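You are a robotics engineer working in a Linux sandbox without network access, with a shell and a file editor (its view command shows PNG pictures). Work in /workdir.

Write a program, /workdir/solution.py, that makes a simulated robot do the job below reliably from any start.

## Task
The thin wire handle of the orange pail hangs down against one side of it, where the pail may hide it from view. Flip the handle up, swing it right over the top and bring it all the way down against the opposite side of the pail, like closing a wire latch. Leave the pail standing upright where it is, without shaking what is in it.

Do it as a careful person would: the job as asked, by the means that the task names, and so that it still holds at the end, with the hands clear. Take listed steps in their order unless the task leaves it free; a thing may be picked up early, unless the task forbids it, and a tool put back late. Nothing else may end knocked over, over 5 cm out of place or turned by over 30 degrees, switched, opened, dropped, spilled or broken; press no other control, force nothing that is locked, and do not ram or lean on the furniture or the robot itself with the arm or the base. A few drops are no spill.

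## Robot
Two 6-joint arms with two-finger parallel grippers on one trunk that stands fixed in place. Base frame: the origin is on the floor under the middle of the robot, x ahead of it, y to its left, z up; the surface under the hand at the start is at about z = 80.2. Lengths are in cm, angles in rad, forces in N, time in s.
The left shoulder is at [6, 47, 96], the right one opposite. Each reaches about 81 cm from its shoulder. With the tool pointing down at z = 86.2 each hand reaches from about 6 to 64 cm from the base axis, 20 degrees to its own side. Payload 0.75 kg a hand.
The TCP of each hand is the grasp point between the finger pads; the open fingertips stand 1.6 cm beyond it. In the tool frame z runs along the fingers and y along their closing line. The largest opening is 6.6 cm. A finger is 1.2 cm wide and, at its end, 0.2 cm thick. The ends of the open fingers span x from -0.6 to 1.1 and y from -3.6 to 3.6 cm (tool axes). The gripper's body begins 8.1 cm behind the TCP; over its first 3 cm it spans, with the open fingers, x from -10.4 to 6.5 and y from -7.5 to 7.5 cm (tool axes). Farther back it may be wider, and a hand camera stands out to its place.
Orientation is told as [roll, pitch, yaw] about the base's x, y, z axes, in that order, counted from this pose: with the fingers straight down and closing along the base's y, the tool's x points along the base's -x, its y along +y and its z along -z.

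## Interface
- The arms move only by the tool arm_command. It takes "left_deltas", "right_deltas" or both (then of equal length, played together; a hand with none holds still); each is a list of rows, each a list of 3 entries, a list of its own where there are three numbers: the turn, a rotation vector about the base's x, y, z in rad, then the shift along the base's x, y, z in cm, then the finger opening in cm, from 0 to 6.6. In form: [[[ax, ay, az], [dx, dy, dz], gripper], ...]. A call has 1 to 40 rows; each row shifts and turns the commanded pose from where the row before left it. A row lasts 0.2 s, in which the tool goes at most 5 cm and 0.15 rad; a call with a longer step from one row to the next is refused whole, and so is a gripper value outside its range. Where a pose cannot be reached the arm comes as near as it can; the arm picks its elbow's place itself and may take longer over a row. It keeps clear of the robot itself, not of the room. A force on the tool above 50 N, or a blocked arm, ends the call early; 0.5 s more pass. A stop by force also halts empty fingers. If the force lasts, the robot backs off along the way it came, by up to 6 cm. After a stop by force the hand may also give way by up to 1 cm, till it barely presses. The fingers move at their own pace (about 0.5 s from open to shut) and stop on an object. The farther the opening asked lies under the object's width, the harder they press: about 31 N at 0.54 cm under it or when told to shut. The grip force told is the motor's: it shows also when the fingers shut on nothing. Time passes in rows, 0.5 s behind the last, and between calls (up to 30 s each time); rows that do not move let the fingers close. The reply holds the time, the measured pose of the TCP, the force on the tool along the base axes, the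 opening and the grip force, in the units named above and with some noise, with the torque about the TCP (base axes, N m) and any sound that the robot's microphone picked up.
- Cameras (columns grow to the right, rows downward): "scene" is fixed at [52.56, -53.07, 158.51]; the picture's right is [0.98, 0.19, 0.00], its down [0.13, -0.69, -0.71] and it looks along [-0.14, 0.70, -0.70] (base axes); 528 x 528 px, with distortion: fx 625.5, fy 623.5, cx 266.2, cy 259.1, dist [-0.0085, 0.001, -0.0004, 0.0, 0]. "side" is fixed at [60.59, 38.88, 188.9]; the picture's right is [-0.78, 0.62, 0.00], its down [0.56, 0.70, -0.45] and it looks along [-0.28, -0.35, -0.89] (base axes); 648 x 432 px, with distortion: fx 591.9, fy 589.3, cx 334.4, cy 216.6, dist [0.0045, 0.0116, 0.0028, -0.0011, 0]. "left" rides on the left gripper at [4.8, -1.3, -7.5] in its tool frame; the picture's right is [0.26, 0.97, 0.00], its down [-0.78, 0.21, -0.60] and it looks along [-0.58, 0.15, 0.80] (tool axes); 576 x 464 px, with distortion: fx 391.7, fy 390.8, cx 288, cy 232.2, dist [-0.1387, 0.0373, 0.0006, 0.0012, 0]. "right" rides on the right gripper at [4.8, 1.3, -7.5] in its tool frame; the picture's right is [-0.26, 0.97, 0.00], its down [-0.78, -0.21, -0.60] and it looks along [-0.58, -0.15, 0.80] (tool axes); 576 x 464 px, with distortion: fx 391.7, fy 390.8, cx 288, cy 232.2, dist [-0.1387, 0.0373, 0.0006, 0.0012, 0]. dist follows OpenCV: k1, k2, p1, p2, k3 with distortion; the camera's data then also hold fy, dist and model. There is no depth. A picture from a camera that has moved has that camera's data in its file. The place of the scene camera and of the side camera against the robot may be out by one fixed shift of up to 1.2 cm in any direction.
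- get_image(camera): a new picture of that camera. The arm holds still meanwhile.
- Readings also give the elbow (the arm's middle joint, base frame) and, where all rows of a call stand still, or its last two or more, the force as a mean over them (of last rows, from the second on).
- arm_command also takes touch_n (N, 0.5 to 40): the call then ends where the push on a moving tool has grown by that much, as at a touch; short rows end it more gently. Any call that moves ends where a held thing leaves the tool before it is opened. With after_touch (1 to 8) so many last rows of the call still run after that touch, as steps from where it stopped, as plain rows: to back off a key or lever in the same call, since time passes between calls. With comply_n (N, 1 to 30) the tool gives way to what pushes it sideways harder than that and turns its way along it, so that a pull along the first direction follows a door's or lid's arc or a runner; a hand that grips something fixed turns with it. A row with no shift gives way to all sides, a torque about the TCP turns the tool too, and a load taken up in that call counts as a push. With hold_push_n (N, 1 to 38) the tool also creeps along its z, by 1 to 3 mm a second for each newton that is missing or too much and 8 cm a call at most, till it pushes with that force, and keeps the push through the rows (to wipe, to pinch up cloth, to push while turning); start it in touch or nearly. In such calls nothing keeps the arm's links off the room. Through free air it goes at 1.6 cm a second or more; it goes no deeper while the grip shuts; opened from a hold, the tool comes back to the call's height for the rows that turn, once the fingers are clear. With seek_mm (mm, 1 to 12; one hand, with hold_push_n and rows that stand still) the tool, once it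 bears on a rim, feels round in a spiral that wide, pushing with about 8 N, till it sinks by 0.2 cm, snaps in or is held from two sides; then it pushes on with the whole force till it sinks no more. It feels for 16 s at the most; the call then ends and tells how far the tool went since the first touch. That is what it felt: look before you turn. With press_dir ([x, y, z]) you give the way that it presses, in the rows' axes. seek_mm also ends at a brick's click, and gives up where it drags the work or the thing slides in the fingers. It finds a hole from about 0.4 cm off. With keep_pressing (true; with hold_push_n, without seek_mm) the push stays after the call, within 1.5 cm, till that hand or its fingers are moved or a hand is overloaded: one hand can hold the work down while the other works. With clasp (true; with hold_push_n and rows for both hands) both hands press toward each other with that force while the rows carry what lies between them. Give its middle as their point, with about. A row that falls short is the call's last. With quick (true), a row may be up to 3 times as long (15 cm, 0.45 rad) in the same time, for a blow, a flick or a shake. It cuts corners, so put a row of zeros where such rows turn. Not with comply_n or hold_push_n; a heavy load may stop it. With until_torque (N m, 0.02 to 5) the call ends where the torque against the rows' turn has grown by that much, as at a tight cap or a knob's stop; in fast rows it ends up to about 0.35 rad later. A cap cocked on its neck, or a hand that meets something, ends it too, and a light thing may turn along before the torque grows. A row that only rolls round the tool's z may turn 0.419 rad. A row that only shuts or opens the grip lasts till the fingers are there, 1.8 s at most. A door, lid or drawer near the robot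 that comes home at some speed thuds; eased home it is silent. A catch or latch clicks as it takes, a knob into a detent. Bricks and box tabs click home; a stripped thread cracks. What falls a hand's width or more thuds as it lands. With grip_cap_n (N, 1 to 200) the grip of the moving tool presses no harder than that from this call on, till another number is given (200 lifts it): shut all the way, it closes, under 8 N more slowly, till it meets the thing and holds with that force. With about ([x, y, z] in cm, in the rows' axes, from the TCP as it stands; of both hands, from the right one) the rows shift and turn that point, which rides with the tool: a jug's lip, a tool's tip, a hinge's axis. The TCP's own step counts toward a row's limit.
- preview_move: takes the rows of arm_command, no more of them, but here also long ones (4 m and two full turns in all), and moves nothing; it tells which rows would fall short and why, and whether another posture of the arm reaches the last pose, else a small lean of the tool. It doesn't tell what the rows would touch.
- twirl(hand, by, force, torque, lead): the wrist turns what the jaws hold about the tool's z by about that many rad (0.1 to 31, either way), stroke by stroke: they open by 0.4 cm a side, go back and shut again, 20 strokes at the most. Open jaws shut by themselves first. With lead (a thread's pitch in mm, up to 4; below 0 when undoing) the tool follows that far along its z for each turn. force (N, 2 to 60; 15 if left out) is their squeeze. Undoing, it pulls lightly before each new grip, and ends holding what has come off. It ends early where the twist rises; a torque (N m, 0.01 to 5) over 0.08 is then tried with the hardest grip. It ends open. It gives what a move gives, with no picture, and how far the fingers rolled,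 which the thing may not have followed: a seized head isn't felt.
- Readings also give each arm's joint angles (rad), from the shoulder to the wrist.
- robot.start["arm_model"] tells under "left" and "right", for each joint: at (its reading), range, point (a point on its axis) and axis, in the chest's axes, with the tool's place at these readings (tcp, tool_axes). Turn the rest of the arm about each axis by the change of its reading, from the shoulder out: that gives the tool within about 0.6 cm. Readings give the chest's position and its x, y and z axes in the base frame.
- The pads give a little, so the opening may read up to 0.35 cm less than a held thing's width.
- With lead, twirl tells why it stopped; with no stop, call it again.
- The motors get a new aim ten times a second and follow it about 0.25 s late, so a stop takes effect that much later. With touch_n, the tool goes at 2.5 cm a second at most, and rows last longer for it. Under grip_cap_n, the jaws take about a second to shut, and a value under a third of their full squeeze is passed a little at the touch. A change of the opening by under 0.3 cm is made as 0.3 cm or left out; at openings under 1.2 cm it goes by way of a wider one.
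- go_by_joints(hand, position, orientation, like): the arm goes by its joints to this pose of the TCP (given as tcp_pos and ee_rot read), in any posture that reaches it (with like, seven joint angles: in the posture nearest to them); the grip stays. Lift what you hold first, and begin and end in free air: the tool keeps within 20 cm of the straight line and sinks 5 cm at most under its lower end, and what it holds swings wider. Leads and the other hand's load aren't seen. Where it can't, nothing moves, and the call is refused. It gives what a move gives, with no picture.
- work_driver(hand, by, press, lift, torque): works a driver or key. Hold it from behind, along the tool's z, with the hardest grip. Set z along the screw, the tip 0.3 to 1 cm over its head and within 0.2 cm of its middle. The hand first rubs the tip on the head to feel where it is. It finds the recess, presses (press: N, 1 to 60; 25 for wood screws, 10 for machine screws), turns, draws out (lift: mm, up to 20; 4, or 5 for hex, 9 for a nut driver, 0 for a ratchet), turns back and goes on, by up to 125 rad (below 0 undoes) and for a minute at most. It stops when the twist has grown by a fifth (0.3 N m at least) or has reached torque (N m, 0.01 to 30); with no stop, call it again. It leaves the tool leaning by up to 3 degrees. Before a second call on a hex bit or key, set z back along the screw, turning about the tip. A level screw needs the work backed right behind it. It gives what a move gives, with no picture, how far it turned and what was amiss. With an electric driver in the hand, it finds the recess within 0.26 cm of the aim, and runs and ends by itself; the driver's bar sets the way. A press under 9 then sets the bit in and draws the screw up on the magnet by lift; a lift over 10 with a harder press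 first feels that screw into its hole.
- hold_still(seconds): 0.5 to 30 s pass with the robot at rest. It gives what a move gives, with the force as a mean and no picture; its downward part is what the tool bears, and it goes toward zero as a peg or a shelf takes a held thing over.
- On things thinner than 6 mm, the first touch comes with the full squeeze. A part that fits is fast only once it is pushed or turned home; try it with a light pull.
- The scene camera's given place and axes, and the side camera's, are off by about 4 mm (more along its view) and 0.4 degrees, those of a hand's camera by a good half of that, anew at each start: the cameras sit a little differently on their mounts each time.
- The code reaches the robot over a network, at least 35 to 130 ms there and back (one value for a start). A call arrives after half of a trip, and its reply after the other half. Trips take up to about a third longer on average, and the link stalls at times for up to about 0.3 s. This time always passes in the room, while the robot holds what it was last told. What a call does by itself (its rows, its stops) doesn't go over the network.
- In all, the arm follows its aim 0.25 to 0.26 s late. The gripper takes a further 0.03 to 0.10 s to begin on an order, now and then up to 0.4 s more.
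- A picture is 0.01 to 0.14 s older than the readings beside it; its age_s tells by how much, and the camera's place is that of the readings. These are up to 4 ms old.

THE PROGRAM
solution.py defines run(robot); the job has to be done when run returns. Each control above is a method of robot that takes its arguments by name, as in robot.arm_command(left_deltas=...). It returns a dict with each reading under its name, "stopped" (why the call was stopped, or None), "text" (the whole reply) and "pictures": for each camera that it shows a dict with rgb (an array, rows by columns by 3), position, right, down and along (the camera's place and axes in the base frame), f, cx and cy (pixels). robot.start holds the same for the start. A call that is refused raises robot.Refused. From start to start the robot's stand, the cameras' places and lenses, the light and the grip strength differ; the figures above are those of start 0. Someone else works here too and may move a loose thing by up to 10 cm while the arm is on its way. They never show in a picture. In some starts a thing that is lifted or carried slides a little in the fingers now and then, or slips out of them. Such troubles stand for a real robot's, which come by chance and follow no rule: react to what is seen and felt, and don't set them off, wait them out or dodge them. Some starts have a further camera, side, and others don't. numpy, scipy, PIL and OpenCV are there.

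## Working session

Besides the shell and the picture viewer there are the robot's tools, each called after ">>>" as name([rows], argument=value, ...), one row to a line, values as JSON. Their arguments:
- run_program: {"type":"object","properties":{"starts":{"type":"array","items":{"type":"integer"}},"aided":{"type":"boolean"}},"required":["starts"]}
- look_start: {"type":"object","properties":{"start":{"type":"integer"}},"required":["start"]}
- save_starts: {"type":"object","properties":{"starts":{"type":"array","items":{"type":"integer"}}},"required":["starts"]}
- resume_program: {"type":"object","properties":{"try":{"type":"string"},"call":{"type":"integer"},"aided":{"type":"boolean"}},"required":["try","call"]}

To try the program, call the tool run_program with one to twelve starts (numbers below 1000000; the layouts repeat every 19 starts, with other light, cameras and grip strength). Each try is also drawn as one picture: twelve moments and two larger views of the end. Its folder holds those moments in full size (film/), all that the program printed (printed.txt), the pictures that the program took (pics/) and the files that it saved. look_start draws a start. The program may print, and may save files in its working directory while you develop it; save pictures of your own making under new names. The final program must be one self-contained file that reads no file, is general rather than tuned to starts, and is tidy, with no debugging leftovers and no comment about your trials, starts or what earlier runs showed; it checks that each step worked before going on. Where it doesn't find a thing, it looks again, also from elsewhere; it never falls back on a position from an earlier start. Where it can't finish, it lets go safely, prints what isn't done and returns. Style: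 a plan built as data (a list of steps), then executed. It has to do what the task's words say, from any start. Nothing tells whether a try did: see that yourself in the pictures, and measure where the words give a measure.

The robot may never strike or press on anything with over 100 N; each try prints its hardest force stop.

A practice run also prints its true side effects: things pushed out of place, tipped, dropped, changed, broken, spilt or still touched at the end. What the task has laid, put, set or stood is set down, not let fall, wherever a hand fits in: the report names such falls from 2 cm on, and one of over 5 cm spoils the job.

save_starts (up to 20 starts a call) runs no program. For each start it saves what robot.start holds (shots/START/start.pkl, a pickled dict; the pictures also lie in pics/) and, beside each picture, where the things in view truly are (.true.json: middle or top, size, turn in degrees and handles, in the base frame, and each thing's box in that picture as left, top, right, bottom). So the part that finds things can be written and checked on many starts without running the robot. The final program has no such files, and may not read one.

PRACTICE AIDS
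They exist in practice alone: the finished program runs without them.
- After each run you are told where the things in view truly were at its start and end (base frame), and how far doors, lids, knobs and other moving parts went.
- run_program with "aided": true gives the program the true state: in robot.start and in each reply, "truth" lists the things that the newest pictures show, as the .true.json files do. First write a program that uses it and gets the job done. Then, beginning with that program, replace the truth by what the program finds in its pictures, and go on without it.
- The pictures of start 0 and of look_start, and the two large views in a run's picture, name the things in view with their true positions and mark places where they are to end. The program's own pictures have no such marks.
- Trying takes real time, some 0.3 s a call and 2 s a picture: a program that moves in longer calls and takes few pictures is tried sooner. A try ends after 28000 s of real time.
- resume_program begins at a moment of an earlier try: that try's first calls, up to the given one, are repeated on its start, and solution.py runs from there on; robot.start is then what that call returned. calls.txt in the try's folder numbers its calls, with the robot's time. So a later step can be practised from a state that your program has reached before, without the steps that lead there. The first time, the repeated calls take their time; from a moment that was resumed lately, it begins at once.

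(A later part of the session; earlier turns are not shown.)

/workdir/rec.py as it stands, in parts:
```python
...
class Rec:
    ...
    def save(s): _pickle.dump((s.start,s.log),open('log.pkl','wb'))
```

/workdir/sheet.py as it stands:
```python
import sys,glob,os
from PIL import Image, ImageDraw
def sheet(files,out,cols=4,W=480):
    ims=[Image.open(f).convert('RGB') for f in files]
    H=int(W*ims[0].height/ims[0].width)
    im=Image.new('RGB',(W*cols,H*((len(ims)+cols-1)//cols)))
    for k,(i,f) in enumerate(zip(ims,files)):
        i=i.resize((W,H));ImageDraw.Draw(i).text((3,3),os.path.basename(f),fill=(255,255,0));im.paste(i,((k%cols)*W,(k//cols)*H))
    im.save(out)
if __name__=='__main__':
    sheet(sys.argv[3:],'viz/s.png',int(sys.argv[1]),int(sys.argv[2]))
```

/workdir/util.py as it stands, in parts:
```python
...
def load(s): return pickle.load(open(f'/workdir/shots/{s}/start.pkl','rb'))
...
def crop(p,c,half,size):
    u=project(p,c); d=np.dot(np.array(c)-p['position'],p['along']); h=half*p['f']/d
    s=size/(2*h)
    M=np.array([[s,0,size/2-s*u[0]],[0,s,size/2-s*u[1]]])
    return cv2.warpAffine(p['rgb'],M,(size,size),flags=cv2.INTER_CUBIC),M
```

View /workdir/viz/s.png

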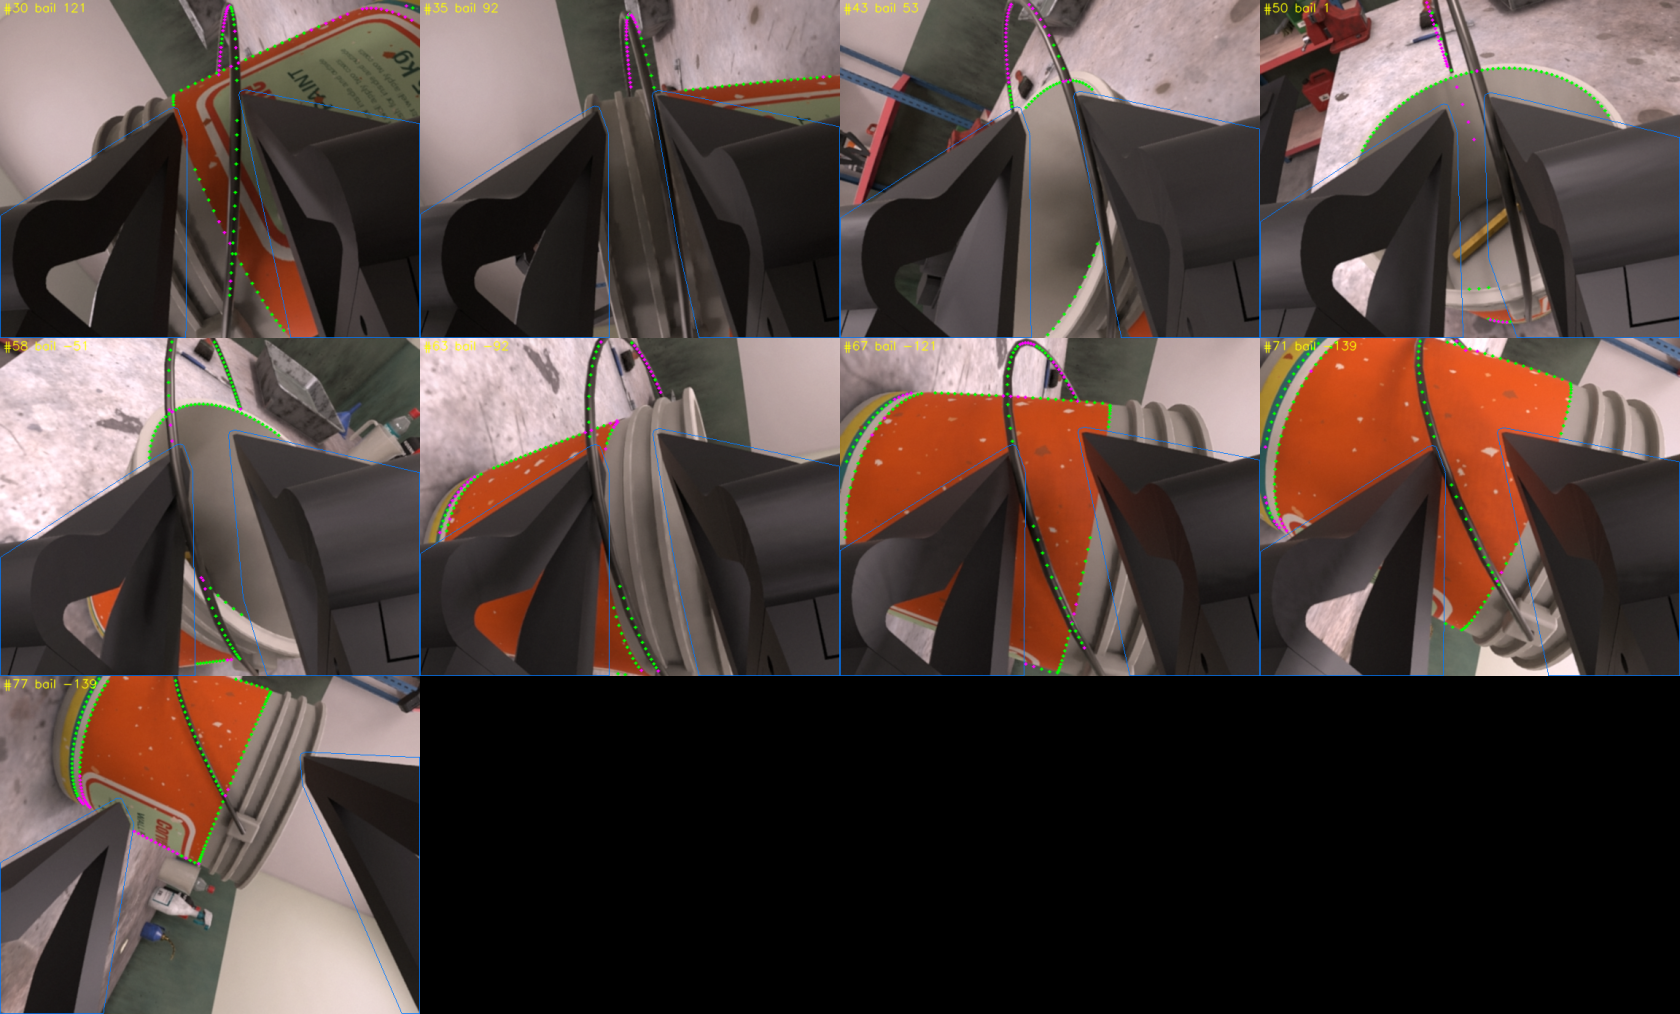

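View /workdir/runs/005_start0/film.png

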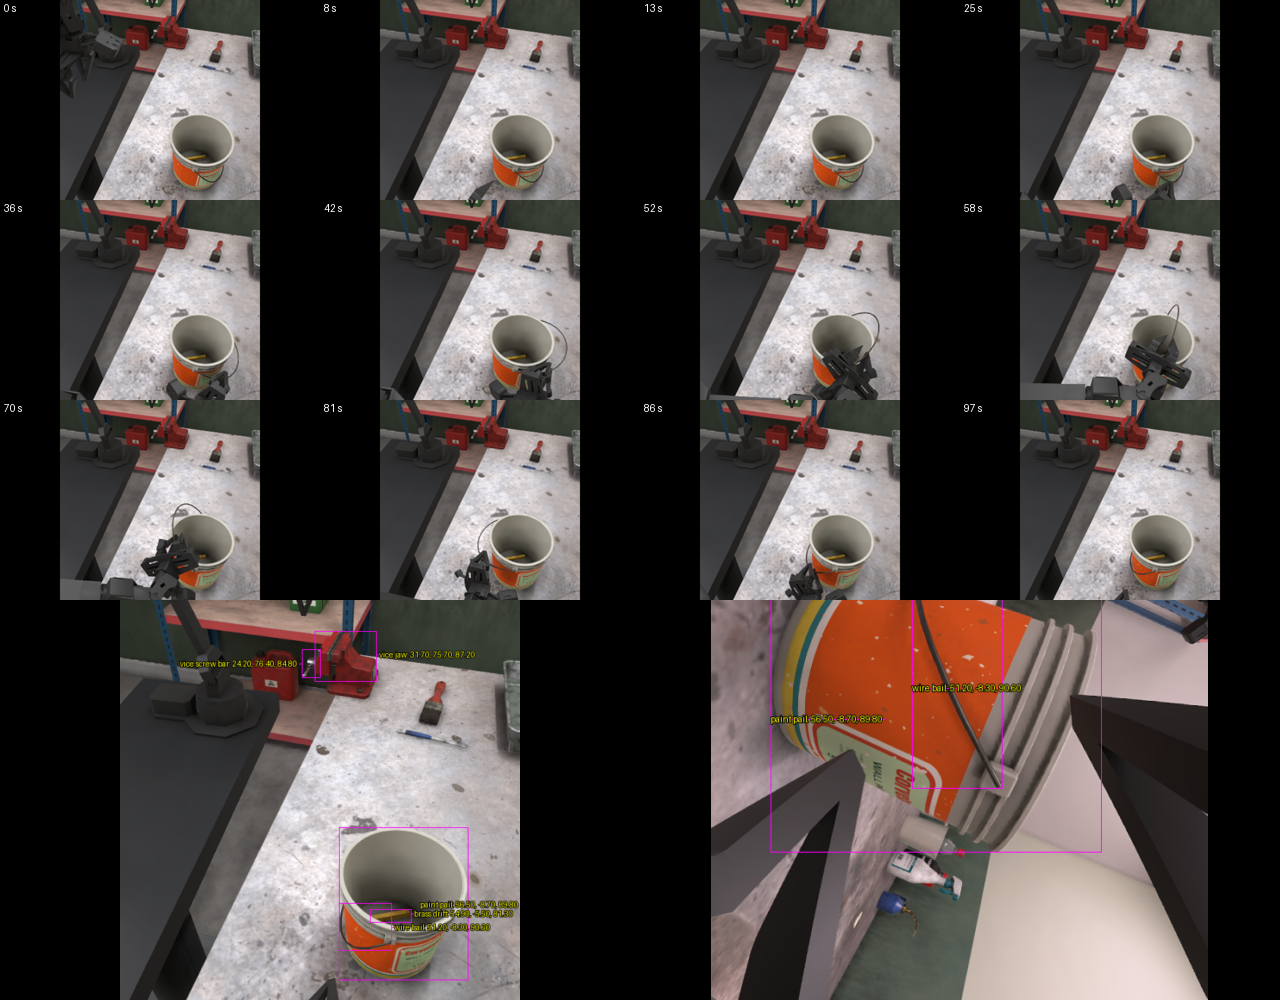

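```bash
cd /workdir && ls runs/005_start0/film; python3 - <<'E'
from PIL import Image
import glob
fs=sorted(glob.glob('/workdir/runs/005_start0/film/*.png'))[5:11]
W=Image.new('RGB',(3*560,2*560))
for i,f in enumerate(fs):
    im=Image.open(f);print(im.size);im=im.crop((200,248,480,528)).resize((560,560),Image.LANCZOS);W.paste(im,((i%3)*560,(i//3)*560))
W.save('/workdir/viz/s.png')
E
python3 - <<'E'
import pickle,numpy as np
st,log=pickle.load(open('/workdir/runs/005_start0/log.pkl','rb'));n=0
for e in log:
    if e[0]=='note':continue
    n+=1
    r=e[2]
    if n>55:
        t={x['name']:x for x in r.get('truth',[])}
        print(n,e[0],r.get('time'),r.get('right_ft_force'),t.get('wire bail',{}).get('pivot'),t.get('wire bail',{}).get('now'),t.get('paint pail',{}).get('centre'),[l for l in r['text'].split('\n') if 'sound' in l or 'hear' in l])
E
```

```text
00_0s.png
01_8s.png
02_13s.png
03_25s.png
04_36s.png
05_42s.png
06_52s.png
07_58s.png
08_70s.png
09_81s.png
10_86s.png
11_97s.png
(640, 400)
(640, 400)
(640, 400)
(640, 400)
(640, 400)
(640, 400)
56 arm_command 70.0 [18.3, 5.9, -1.8] [56.7, -8.7, 96.7] 40.8 [56.7, -8.7, 89.8] []
57 arm_command 71.8 [18.0, 5.3, -3.9] [56.7, -8.7, 96.7] 51.0 [56.7, -8.7, 89.8] []
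58 get_image None None [56.7, -8.7, 96.7] 51.0 [56.7, -8.7, 89.8] []
59 arm_command 73.8 [2.9, 0.6, 5.8] [56.7, -8.7, 96.7] 60.3 [56.7, -8.7, 89.8] []
60 arm_command 75.8 [4.1, 1.7, 5.2] [56.7, -8.7, 96.7] 72.1 [56.7, -8.7, 89.8] []
61 arm_command 77.6 [3.9, 1.9, 5.7] [56.7, -8.7, 96.7] 81.2 [56.7, -8.7, 89.8] []
62 arm_command 79.4 [0.3, 1.1, 4.6] [56.7, -8.7, 96.7] 91.9 [56.7, -8.7, 89.8] []
63 get_image None None [56.7, -8.7, 96.7] 91.9 [56.7, -8.7, 89.8] []
64 arm_command 81.2 [-13.9, -2.9, 3.1] [56.5, -8.7, 96.7] 101.0 [56.5, -8.7, 89.8] []
65 arm_command 83.0 [-15.7, -2.9, 3.7] [56.5, -8.7, 96.7] 111.3 [56.5, -8.7, 89.8] []
66 arm_command 84.6 [-15.0, -2.6, 4.2] [56.5, -8.7, 96.7] 120.8 [56.5, -8.7, 89.8] []
67 get_image None None [56.5, -8.7, 96.7] 120.9 [56.5, -8.7, 89.8] []
68 arm_command 86.5 [-13.9, -2.5, 2.7] [56.5, -8.7, 96.7] 130.4 [56.5, -8.7, 89.8] []
69 arm_command 87.9 [-15.8, -3.1, 3.1] [56.5, -8.7, 96.7] 133.3 [56.5, -8.7, 89.8] []
70 arm_command 89.1 [7.7, 1.7, -4.2] [56.5, -8.7, 96.7] 138.7 [56.5, -8.7, 89.8] []
71 get_image None None [56.5, -8.7, 96.7] 138.7 [56.5, -8.7, 89.8] []
72 arm_command 90.8 [15.4, 4.3, -6.3] [56.5, -8.7, 96.7] 139.0 [56.5, -8.7, 89.8] []
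73 arm_command 92.0 [7.1, 2.3, -7.9] [56.5, -8.7, 96.7] 139.0 [56.5, -8.7, 89.8] []
74 arm_command 93.3 [17.2, 3.5, -7.1] [56.5, -8.7, 96.7] 139.0 [56.5, -8.7, 89.8] []
75 arm_command 95.3 [17.2, 3.8, -6.9] [56.5, -8.7, 96.7] 139.0 [56.5, -8.7, 89.8] []
76 arm_command 96.9 [15.5, 2.0, -7.2] [56.5, -8.7, 96.7] 139.0 [56.5, -8.7, 89.8] []
77 get_image None None [56.5, -8.7, 96.7] 139.0 [56.5, -8.7, 89.8] []
```

View /workdir/viz/s.png

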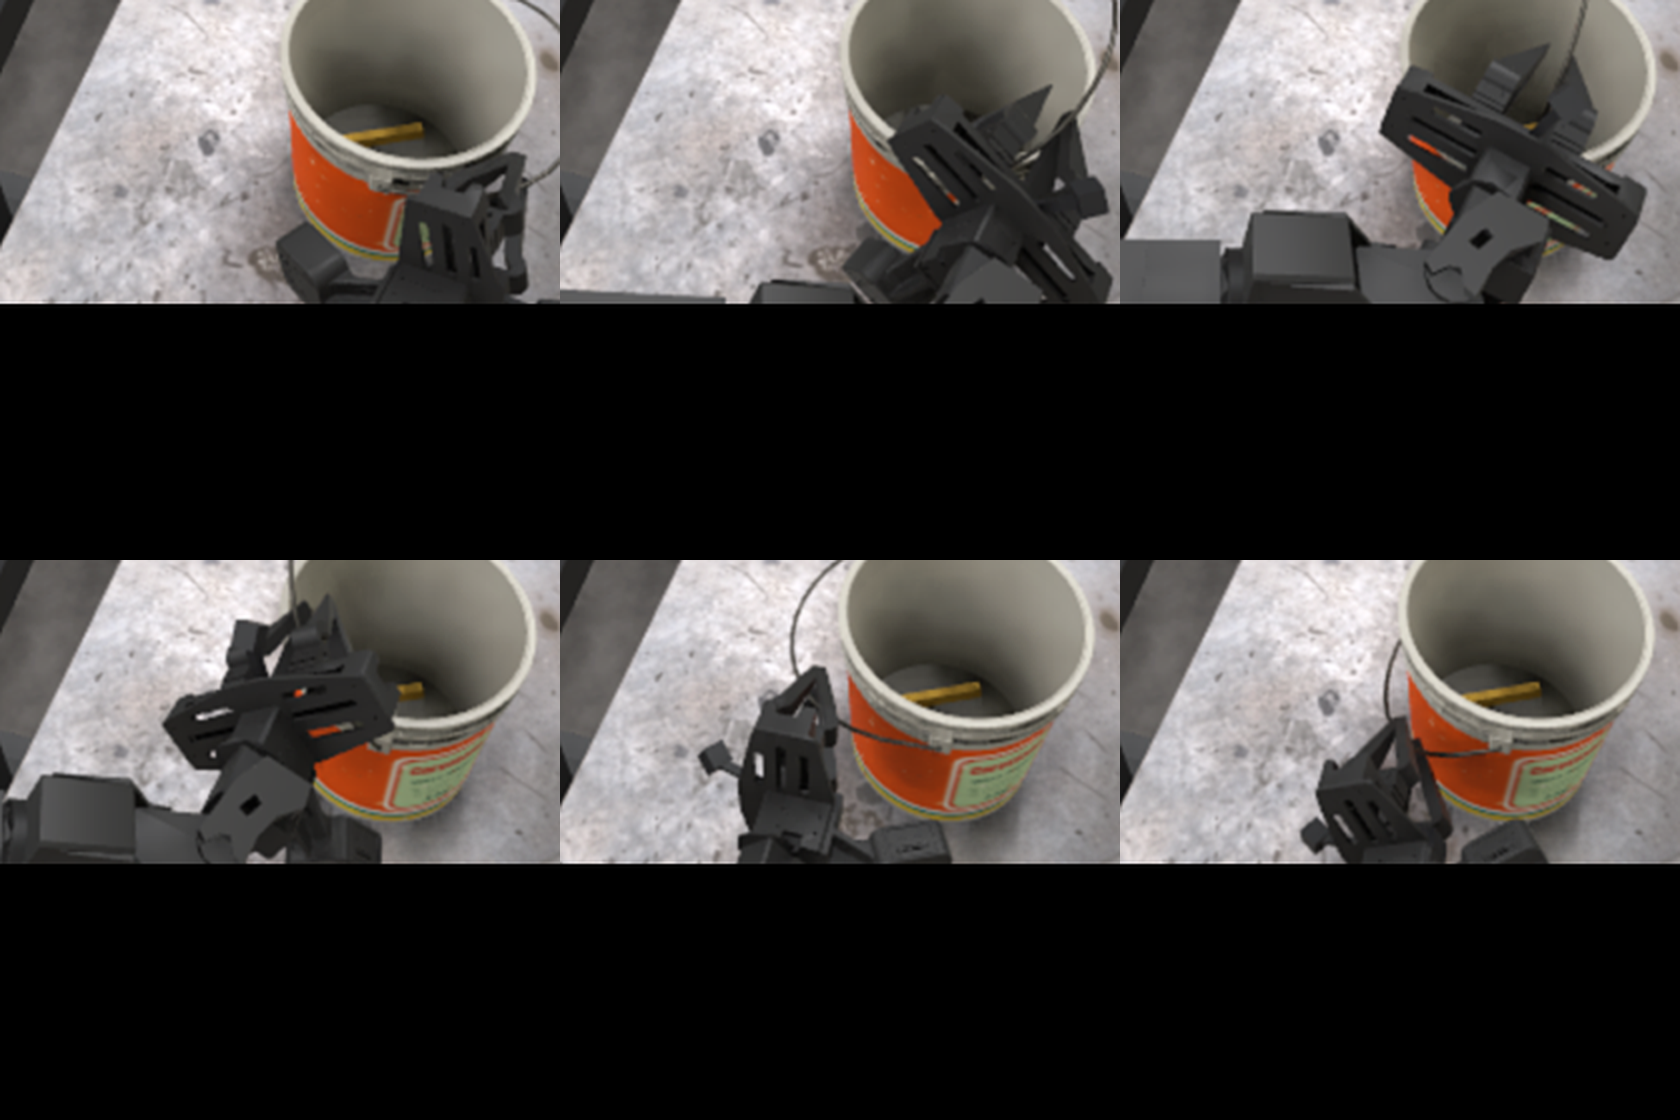

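```bash
cd /workdir && cat > ana.py <<'E'
import sys,pickle,glob,numpy as np
np.set_printoptions(precision=2,suppress=True,linewidth=170)
for run in sorted(glob.glob(f'/workdir/runs/{sys.argv[1]}*')):
    try: st,log=pickle.load(open(run+'/log.pkl','rb'))
    except Exception as e: print(run,e);continue
    n=0;last=None;out=[];T=0
    for e in log:
        if e[0]=='note':continue
        n+=1;r=e[2];T=r.get('time',T)
        t={x['name']:x for x in r.get('truth') or []}
        for l in r['text'].split('\n'):
            if any(w in l for w in('sound','hear','click','thud','stopped')):out.append(f'   #{n} {l}')
        if 'wire bail' in t:
            b=t['wire bail'];cur=np.r_[b['pivot'],b['axis']]
            if last is not None and np.abs(cur-last).max()>1e-6:out.append(f'   #{n} t={T} bail {-b["now"]} moved {cur-last}')
            last=cur
    print(run.split('/')[-1],'calls',n,'time',T);print('\n'.join(out))
E
```

```text
(no output)
```

>>> run_program(starts=[1,2,3,4,5,6], aided=true)

```text
start 1: the program ran to its end; ended at 82 s after 67 calls; force stops 0; side effects: none; picture: runs/006_start1/film.png
truly, at the start (base frame, cm): wire bail middle [64.7, -19.1, 90.7], turned to -139.0 degrees (shut 139.0, open 0.0); vice jaw middle [37.6, 66.8, 87.4], slid to 0.0 (shut 0.0, open 8.0); vice screw bar middle [30.1, 67.7, 85.0], turned to 0.0 degrees (shut 0.0, open 200.0)
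truly, at the end (base frame, cm): wire bail middle [54.1, -17.9, 90.7], turned to 139.0 degrees (shut 139.0, open 0.0); paint pail middle [59.4, -18.5, 89.9], turned -97.0 degrees; brass drift middle [57.9, -15.2, 81.5], turned 19.0 degrees; vice jaw middle [37.6, 66.8, 87.4], slid to 0.0 (shut 0.0, open 8.0); wire brush middle [61.6, -69.1, 82.4], turned -25.0 degrees; vice screw bar middle [30.1, 67.7, 85.0], turned to 0.0 degrees (shut 0.0, open 200.0); oily rag middle [82.1, -59.3, 81.0], its own corners [[77.1, -53.5, 80.4], [73.0, -62.9, 80.4], [85.3, -65.5, 80.4], [89.5, -55.2, 80.7]], 93% lying open
truly, parts that move: wire bail turns from 139 (shut) to 0 (open) degrees: -139 at the start, -139 to 139 on the way, 139 at the end; vice jaw slides from 0 (shut) to 80 (open) mm: 0 at the start, 0 to 0 on the way, 0 at the end; vice screw bar turns from 0 (shut) to 200 (open) degrees: 0 at the start, 0 to 0 on the way, 0 at the end
1]
      reach [0.09] err [ 0.03 -0.01  0.08] q [ 5.24 20.32  0.   92.6  82.87 67.57 37.18]
      reach [0.12] err [-0.12 -0.02 -0.02] q [ 5.43 19.11  0.   96.89 84.24 68.14 24.03]
      reach [0.29] err [0.04 0.02 0.29] q [ 5.46 18.98  0.   99.47 85.46 69.41 12.11]
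   look#48 t=59 body 55 wire 33 share 0.90 centre [ 59.13 -18.02  96.6 ] d [ 0.01  0.15 -0.03] yaw,bail,twist [ -7.05 -50.84  -1.91  -4.02   0.94] | true [ 59.4 -18.5  96.9] -6.9 -50.8
== swing the bail {'angle': -90}
      reach [0.35 0.58 0.31] err [-0.23  0.07 -0.2 ] q [  5.72  19.54   0.   103.02  86.87  70.31  -1.9 ]
      reach [0.08] err [-0.01 -0.02  0.08] q [  5.45  20.56   0.   104.51  87.64  71.41 -14.51]
      reach [0.06] err [0.03 0.04 0.04] q [  5.3   22.43   0.   105.79  88.7   72.63 -27.71]
      reach [0.11] err [-0.07 -0.04 -0.08] q [  4.91  24.75   0.   106.44  89.13  74.   -40.27]
   look#55 t=68 body 57 wire 29 share 0.73 centre [ 59.14 -18.12  96.62] d [ 0.01 -0.1   0.02] yaw,bail,twist [ -6.9  -92.58  -1.46  -3.83   0.98] | true [ 59.4 -18.5  96.9] -6.9 -92.1
== swing the bail {'angle': -120}
      reach [0.11] err [-0.03  0.1  -0.01] q [  4.26  28.1    0.   104.3   87.76  76.03 -49.24]
      reach [0.03] err [ 0.01  0.01 -0.03] q [  3.46  31.86   0.   101.16  86.06  78.28 -58.72]
      reach [0.08] err [-0.03 -0.01 -0.08] q [  2.61  34.55   0.    97.95  83.8   78.9  -66.14]
   look#59 t=73 body 82 wire 37 share 0.84 centre [ 59.11 -18.3   96.65] d [-0.02 -0.18  0.02] yaw,bail,twist [  -6.84 -121.81   -1.08   -3.93    1.54] | true [ 59.4 -18.5  96.9] -6.9 -121.5
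== swing the bail {'angle': -139}
      reach [0.12] err [ 0.05 -0.1  -0.06] q [  1.26  36.87   0.    94.22  81.65  79.88 -72.67]
      reach [0.24] err [-0.22  0.05  0.09] q [  0.41  37.9    0.    90.68  79.41  80.14 -74.75]
   look#62 t=76 body 85 wire 29 share 0.83 centre [ 59.17 -18.31  96.61] d [ 0.05 -0.01 -0.04] yaw,bail,twist [  -6.76 -136.73   -0.99   -3.95    1.83] | true [ 59.4 -18.5  96.9] -6.9 -136.6
== draw the fingers out {}
      reach [0.08] err [-0.03 -0.01 -0.08] q [ -1.4   37.83   0.    89.94  77.72  81.35 -74.52]
      reach [0.4  0.29] err [ 0.12 -0.04 -0.26] q [ -4.39  37.68   0.    89.27  75.91  83.92 -74.14]
      reach [0.16] err [ 0.03  0.02 -0.16] q [-11.33  36.58   0.    87.51  71.63  89.89 -73.12]
   look#67 t=82 body 106 wire 25 share 0.77 centre [ 59.26 -18.28  96.66] d [0.1  0.03 0.05] yaw,bail,twist [  -6.51 -139.07   -0.85   -3.94    1.77] | true [ 59.4 -18.5  96.9] -6.9 -139.0

start 2: the program ran to its end; ended at 81 s after 66 calls; force stops 0; side effects: none; picture: runs/006_start2/film.png
truly, at the start (base frame, cm): wire bail middle [60.1, 9.8, 91.0], turned to -139.0 degrees (shut 139.0, open 0.0)
truly, at the end (base frame, cm): wire bail middle [49.4, 8.9, 91.0], turned to 139.0 degrees (shut 139.0, open 0.0); paint pail middle [54.7, 9.4, 90.2], turned -86.0 degrees; brass drift middle [52.6, 12.3, 81.8], turned 31.0 degrees; old toothbrush middle [50.0, 69.2, 81.5], turned 0.0 degrees
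truly, parts that move: wire bail turns from 139 (shut) to 0 (open) degrees: -139 at the start, -139 to 139 on the way, 139 at the end
61 87.97 59.73 51.81]
      reach [0.06] err [0.03 0.01 0.05] q [16.46 17.45  0.   96.48 89.48 60.7  39.45]
      reach [0.14] err [-0.02  0.02  0.14] q [ 16.82  16.63   0.   100.13  91.67  61.94  26.18]
      reach [0.14] err [ 0.01 -0.01  0.14] q [ 17.13  16.48   0.   103.31  93.56  63.02  13.09]
   look#47 t=57 body 51 wire 30 share 0.82 centre [55.26  9.58 98.17] d [ 0.22 -0.06  0.27] yaw,bail,twist [  5.2  -53.35  -2.12  -0.92  -0.83] | true [54.7  9.4 97.2] 4.6 -53.2
== swing the bail {'angle': -90}
      reach [0.43 0.4  0.23] err [-0.18  0.05 -0.13] q [ 17.27  16.95   0.   106.04  95.27  64.31   0.15]
      reach [0.09] err [-0.02 -0.08 -0.02] q [ 17.3   18.45   0.   107.43  96.6   66.07 -13.06]
      reach [0.26] err [-0.16 -0.19  0.07] q [ 17.43  19.73   0.   109.34  98.21  67.16 -26.26]
      reach [0.14] err [-0.07 -0.11 -0.04] q [ 16.97  22.26   0.   109.72  98.76  68.99 -39.3 ]
   look#54 t=66 body 43 wire 33 share 0.61 centre [55.49  9.75 98.23] d [0.24 0.16 0.06] yaw,bail,twist [  4.97 -91.98  -2.73  -1.18  -0.68] | true [54.7  9.4 97.2] 4.6 -91.7
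== swing the bail {'angle': -120}
      reach [0.2] err [-0.12  0.1  -0.13] q [ 15.45  25.83   0.   108.4   98.08  72.13 -48.89]
      reach [0.08] err [-0.03  0.06 -0.04] q [ 14.49  29.48   0.   105.23  95.81  74.53 -58.43]
      reach [0.09] err [-0.04 -0.02 -0.08] q [ 13.4   32.24   0.   101.84  92.78  75.48 -65.59]
   look#58 t=71 body 61 wire 44 share 0.65 centre [55.58  9.78 98.18] d [ 0.08  0.03 -0.05] yaw,bail,twist [   4.88 -121.51   -2.87   -1.09   -0.93] | true [54.7  9.4 97.2] 4.6 -121.2
== swing the bail {'angle': -139}
      reach [0.05] err [-0.    0.03 -0.04] q [ 11.96  34.23   0.    98.97  90.94  75.91 -71.88]
      reach [0.38 0.12] err [ 0.02  0.05 -0.1 ] q [ 10.62  35.26   0.    95.41  87.88  75.53 -74.61]
   look#62 t=76 body 55 wire 22 share 0.62 centre [55.53  9.77 98.11] d [-0.04 -0.01 -0.07] yaw,bail,twist [   4.87 -138.96   -2.85   -1.07   -1.2 ] | true [54.7  9.4 97.2] 4.6 -139.0
== draw the fingers out {}
      reach [0.28] err [ 0.05 -0.01 -0.27] q [  8.89  34.68   0.    96.09  86.66  76.72 -74.17]
      reach [0.08] err [ 0.    0.07 -0.04] q [  5.69  33.22   0.    96.97  84.61  79.31 -73.89]
      reach [0.18] err [-0.08 -0.02 -0.16] q [ -1.71  31.42   0.    96.92  79.28  85.5  -72.28]
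   look#66 t=81 body 102 wire 24 share 0.77 centre [55.6   9.71 98.06] d [ 0.07 -0.06 -0.05] yaw,bail,twist [   4.7  -139.05   -2.67   -1.27   -1.4 ] | true [54.7  9.4 97.2] 4.6 -139.0

start 3: the program ran to its end; ended at 84 s after 67 calls; force stops 0; side effects: none; picture: runs/006_start3/film.png
truly, at the start (base frame, cm): wire bail middle [58.4, 7.2, 89.5], turned to -139.0 degrees (shut 139.0, open 0.0); paint pail middle [53.0, 7.2, 88.6], turned -90.0 degrees
truly, at the end (base frame, cm): wire bail middle [47.7, 7.2, 89.5], turned to 139.0 degrees (shut 139.0, open 0.0); paint pail middle [53.0, 7.2, 88.6], turned -90.0 degrees; brass drift middle [51.2, 10.3, 80.2], turned 26.0 degrees; old toothbrush middle [53.2, 67.2, 80.0], turned -5.0 degrees
truly, parts that move: wire bail turns from 139 (shut) to 0 (open) degrees: -139 at the start, -139 to 139 on the way, 139 at the end
] q [18.88 21.37  0.   92.21 85.87 60.96 52.61]
      reach [0.18] err [0.15 0.01 0.11] q [19.17 20.34  0.   95.67 87.71 61.75 39.68]
      reach [0.12] err [-0.03  0.02  0.11] q [19.57 19.35  0.   99.5  89.28 62.68 27.11]
      reach [0.21] err [-0.   -0.05  0.21] q [ 19.84  19.21   0.   102.45  90.87  63.7   14.29]
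   look#51 t=62 body 54 wire 36 share 0.90 centre [52.72  6.98 95.46] d [-0.19  0.05  0.05] yaw,bail,twist [ -0.22 -50.55   0.6    1.46   0.34] | true [53.   7.2 95.6] 0.0 -50.7
== swing the bail {'angle': -90}
      reach [0.09] err [-0.07 -0.01  0.06] q [ 19.94  19.27   0.   105.96  92.63  64.6    0.37]
      reach [0.22] err [-0.14 -0.05  0.16] q [ 19.96  20.27   0.   107.93  93.76  65.86 -12.74]
      reach [0.03] err [ 0.   -0.    0.03] q [ 19.6   22.65   0.   108.99  95.29  67.83 -25.74]
      reach [0.09] err [-0.05 -0.01 -0.07] q [ 19.33  25.06   0.   109.47  95.89  69.26 -38.32]
   look#56 t=70 body 56 wire 46 share 0.70 centre [52.68  6.96 95.37] d [-0.04 -0.02 -0.09] yaw,bail,twist [ -0.22 -91.98   0.55   1.51   0.22] | true [53.   7.2 95.6] 0.0 -91.5
== swing the bail {'angle': -120}
      reach [0.23] err [ 0.14 -0.03  0.18] q [ 18.53  28.45   0.   107.94  95.85  71.51 -47.9 ]
      reach [0.1] err [0.06 0.05 0.06] q [ 17.56  31.9    0.   104.97  92.97  73.46 -57.2 ]
      reach [0.08] err [-0.04  0.05 -0.05] q [ 16.5   34.68   0.   101.9   90.43  74.38 -64.99]
   look#60 t=75 body 68 wire 45 share 0.69 centre [52.66  7.02 95.32] d [-0.02  0.06 -0.05] yaw,bail,twist [  -0.23 -121.72    0.7     1.32   -0.04] | true [53.   7.2 95.6] 0.0 -121.3
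== swing the bail {'angle': -139}
      reach [0.08] err [-0.03  0.03 -0.07] q [ 15.24  36.61   0.    98.82  87.98  74.7  -70.9 ]
      reach [0.23] err [-0.18 -0.03  0.14] q [ 14.11  37.44   0.    94.76  84.12  74.87 -72.32]
   look#63 t=78 body 73 wire 29 share 0.70 centre [52.74  7.06 95.33] d [0.09 0.04 0.01] yaw,bail,twist [  -0.25 -137.02    0.84    1.27   -0.01] | true [53.   7.2 95.6] 0.0 -136.9
== draw the fingers out {}
      reach [0.3] err [ 0.08  0.01 -0.29] q [ 12.1   37.42   0.    94.97  83.31  75.91 -72.7 ]
      reach [0.32] err [ 0.   -0.   -0.32] q [  9.14  35.92   0.    95.97  80.87  77.6  -73.55]
      reach [0.11] err [ 0.03  0.01 -0.1 ] q [  1.63  33.84   0.    96.04  76.17  83.5  -71.93]
   look#67 t=84 body 105 wire 24 share 0.77 centre [52.85  6.98 95.35] d [ 0.11 -0.08  0.02] yaw,bail,twist [  -0.54 -139.02    0.98    1.25    0.06] | true [53.   7.2 95.6] 0.0 -139.0

start 4: the program ran to its end; ended at 7 s after 6 calls; force stops 0; side effects: none; picture: runs/006_start4/film.png
truly, at the start (base frame, cm): wire bail middle [62.4, 15.2, 90.4], turned to -139.0 degrees (shut 139.0, open 0.0); paint pail middle [57.1, 14.5, 89.6], turned -83.0 degrees
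truly, at the end (base frame, cm): wire bail middle [62.4, 15.2, 90.4], turned to -139.0 degrees (shut 139.0, open 0.0); paint pail middle [57.1, 14.5, 89.6], turned -83.0 degrees; brass drift middle [54.9, 17.4, 81.1], turned 33.0 degrees
truly, parts that move: wire bail turns from 139 (shut) to 0 (open) degrees: -139 at the start, -139 to -139 on the way, -139 at the end
== find the pail {}
   state [55.77 14.64 96.73] [  6. 139.   0.   0.   0.] None {'left': [array([-0.12,  0.  , -0.05])], 'right': [array([ 0.09,  0.24, -0.27])]}
== look at the pail from beside it {}
      reach [0.32] err [-0.31  0.05  0.07] q [-13.45  14.8    0.    91.02  76.33  82.75  91.87]
Traceback (most recent call last):
  File "solution.py", line 741, in run
    try:_run(_rec)
        ~~~~^^^^^^
  File "solution.py", line 698, in run
    step(job, **arguments)
    ~~~~^^^^^^^^^^^^^^^^^^
  File "solution.py", line 733, in g
    print('==',name,k);r=f(job,**k)
                         ~^^^^^^^^^
  File "solution.py", line 649, in overview
    raise Trouble("the pail is not where it was")
<run_path>.Trouble: the pail is not where it was

start 5: the program ran to its end; ended at 7 s after 6 calls; force stops 0; side effects: none; picture: runs/006_start5/film.png
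truly, at the start (base frame, cm): wire bail middle [57.4, 8.7, 89.7], turned to -139.0 degrees (shut 139.0, open 0.0); paint pail middle [52.1, 8.9, 88.8], turned -92.0 degrees
truly, at the end (base frame, cm): wire bail middle [57.4, 8.7, 89.7], turned to -139.0 degrees (shut 139.0, open 0.0); paint pail middle [52.1, 8.9, 88.8], turned -92.0 degrees; brass drift middle [50.3, 12.0, 80.4], turned 24.0 degrees
truly, parts that move: wire bail turns from 139 (shut) to 0 (open) degrees: -139 at the start, -139 to -139 on the way, -139 at the end
== find the pail {}
   state [52.    8.09 96.4 ] [  0. 139.   0.   0.   0.] None {'left': [array([ 0.05, -0.03,  0.12])], 'right': [array([0.05, 0.13, 0.26])]}
== look at the pail from beside it {}
      reach [0.34] err [-0.27  0.14  0.14] q [-5.43 14.26  0.   92.34 76.99 80.33 91.75]
Traceback (most recent call last):
  File "solution.py", line 741, in run
    try:_run(_rec)
        ~~~~^^^^^^
  File "solution.py", line 698, in run
    step(job, **arguments)
    ~~~~^^^^^^^^^^^^^^^^^^
  File "solution.py", line 733, in g
    print('==',name,k);r=f(job,**k)
                         ~^^^^^^^^^
  File "solution.py", line 649, in overview
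    raise Trouble("the pail is not where it was")
<run_path>.Trouble: the pail is not where it was

start 6: the program ran to its end; ended at 86 s after 67 calls; force stops 0; side effects: none; picture: runs/006_start6/film.png
truly, at the start (base frame, cm): wire bail middle [63.5, 11.0, 90.0], turned to -139.0 degrees (shut 139.0, open 0.0); paint pail middle [58.2, 11.3, 89.2], turned -94.0 degrees
truly, at the end (base frame, cm): wire bail middle [52.5, 12.1, 90.0], turned to 139.0 degrees (shut 139.0, open 0.0); paint pail middle [57.8, 11.5, 89.2], turned -96.0 degrees; brass drift middle [56.3, 14.8, 80.8], turned 20.0 degrees; old toothbrush middle [62.0, 71.2, 80.5], turned -9.0 degrees
truly, parts that move: wire bail turns from 139 (shut) to 0 (open) degrees: -139 at the start, -139 to 139 on the way, 139 at the end
9] err [-0.11 -0.    0.15] q [11.24 28.95  0.   78.2  81.85 69.51 56.87]
      reach [0.22] err [ 0.16 -0.04  0.15] q [11.22 27.92  0.   81.74 83.14 70.76 44.71]
      reach [0.13] err [ 0.07 -0.05  0.09] q [11.2  27.2   0.   85.27 83.92 72.56 31.69]
      reach [0.18] err [-0.14 -0.01  0.1 ] q [11.16 26.39  0.   89.56 85.3  73.61 18.15]
   look#51 t=64 body 53 wire 31 share 0.90 centre [58.31 11.48 96.61] d [0.03 0.05 0.05] yaw,bail,twist [ -3.44 -52.59  -1.21   0.45  -0.54] | true [58.1 11.3 96.2] -3.4 -52.6
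== swing the bail {'angle': -90}
      reach [0.1] err [0.02 0.01 0.09] q [10.82 27.23  0.   91.47 85.97 75.43  5.31]
      reach [0.1] err [ 0.01 -0.04  0.09] q [10.69 28.4   0.   93.11 86.37 76.93 -7.15]
      reach [0.14] err [-0.06 -0.08 -0.1 ] q [ 10.51  30.39   0.    94.1   86.76  78.53 -19.71]
      reach [0.3] err [0.15 0.04 0.26] q [ 10.06  32.51   0.    94.19  87.74  80.   -31.63]
   look#56 t=72 body 46 wire 30 share 0.69 centre [58.44 11.58 96.72] d [0.13 0.09 0.11] yaw,bail,twist [ -3.57 -91.26  -1.42   0.58  -0.43] | true [58.1 11.3 96.2] -4.0 -90.7
== swing the bail {'angle': -120}
      reach [0.33] err [-0.25  0.07 -0.2 ] q [  9.46  36.02   0.    91.78  85.47  82.3  -40.52]
      reach [0.13] err [-0.03  0.01 -0.13] q [  9.03  40.17   0.    87.1   83.82  84.69 -48.97]
      reach [0.11] err [-0.11  0.01  0.  ] q [  8.42  42.7    0.    83.52  81.94  85.25 -56.37]
   look#60 t=77 body 56 wire 20 share 0.77 centre [58.23 11.89 96.67] d [-0.21  0.31 -0.05] yaw,bail,twist [  -3.49 -121.23   -1.52    0.49   -1.07] | true [57.8 11.5 96.2] -5.7 -120.9
== swing the bail {'angle': -139}
      reach [0.05] err [0.02 0.   0.04] q [  7.3   44.9    0.    79.87  80.23  85.96 -62.94]
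      reach [0.17] err [-0.02  0.15 -0.07] q [  6.33  46.92   0.    74.74  77.94  86.51 -64.7 ]
   look#63 t=80 body 53 wire 8 share 0.74 centre [58.22 11.89 96.63] d [-0.01  0.   -0.03] yaw,bail,twist [  -3.5  -139.02   -1.43    0.51   -1.25] | true [57.8 11.5 96.2] -6.3 -137.3
== draw the fingers out {}
      reach [0.38] err [-0.02 -0.11 -0.36] q [  5.04  46.9    0.    74.38  76.85  87.48 -66.28]
      reach [0.33] err [ 0.08  0.03 -0.32] q [  2.22  46.9    0.    72.9   75.22  90.4  -64.49]
      reach [0.25] err [ 0.07 -0.11 -0.21] q [ -3.93  46.99   0.    69.44  72.65  96.42 -61.85]
   look#67 t=86 body 105 wire 7 share 0.82 centre [58.27 11.83 96.69] d [ 0.05 -0.06  0.05] yaw,bail,twist [  -3.64 -141.2    -1.41    0.43   -1.25] | true [57.8 11.5 96.2] -6.3 -139.0
```

```bash
cd /workdir && python3 ana.py 006; python3 sheet.py 2 576 runs/006_start4/pics/0*_left.png runs/006_start5/pics/0*_left.png; ls runs/006_start4/pics
```

```text
006_start1 calls 67 time 82.1

006_start2 calls 66 time 80.7

006_start3 calls 67 time 84.1

006_start4 calls 6 time 7.4

006_start5 calls 6 time 7.1

006_start6 calls 67 time 85.7
   #32 t=37.9 bail 81.1 moved [ 0.    0.    0.   -0.01  0.    0.  ]
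   #37 t=45.2 bail 43.9 moved [0.   0.   0.   0.01 0.   0.  ]
   #39 t=48.0 bail 32.0 moved [-0.1  0.   0.   0.   0.   0. ]
   #55 t=71.7 bail -90.7 moved [ 0.    0.    0.   -0.01  0.    0.  ]
   #57 t=73.6 bail -102.0 moved [-0.3   0.2   0.   -0.03  0.    0.  ]
   #61 t=79.0 bail -129.1 moved [ 0.    0.    0.   -0.01  0.01  0.  ]
000_left.json
000_left.png
000_right.json
000_right.png
000_scene.json
000_scene.png
000_side.json
000_side.png
001_scene.json
001_scene.png
002_right.json
002_right.png
003_left.json
003_left.png
004_side.json
004_side.png
007_left.json
007_left.png
```

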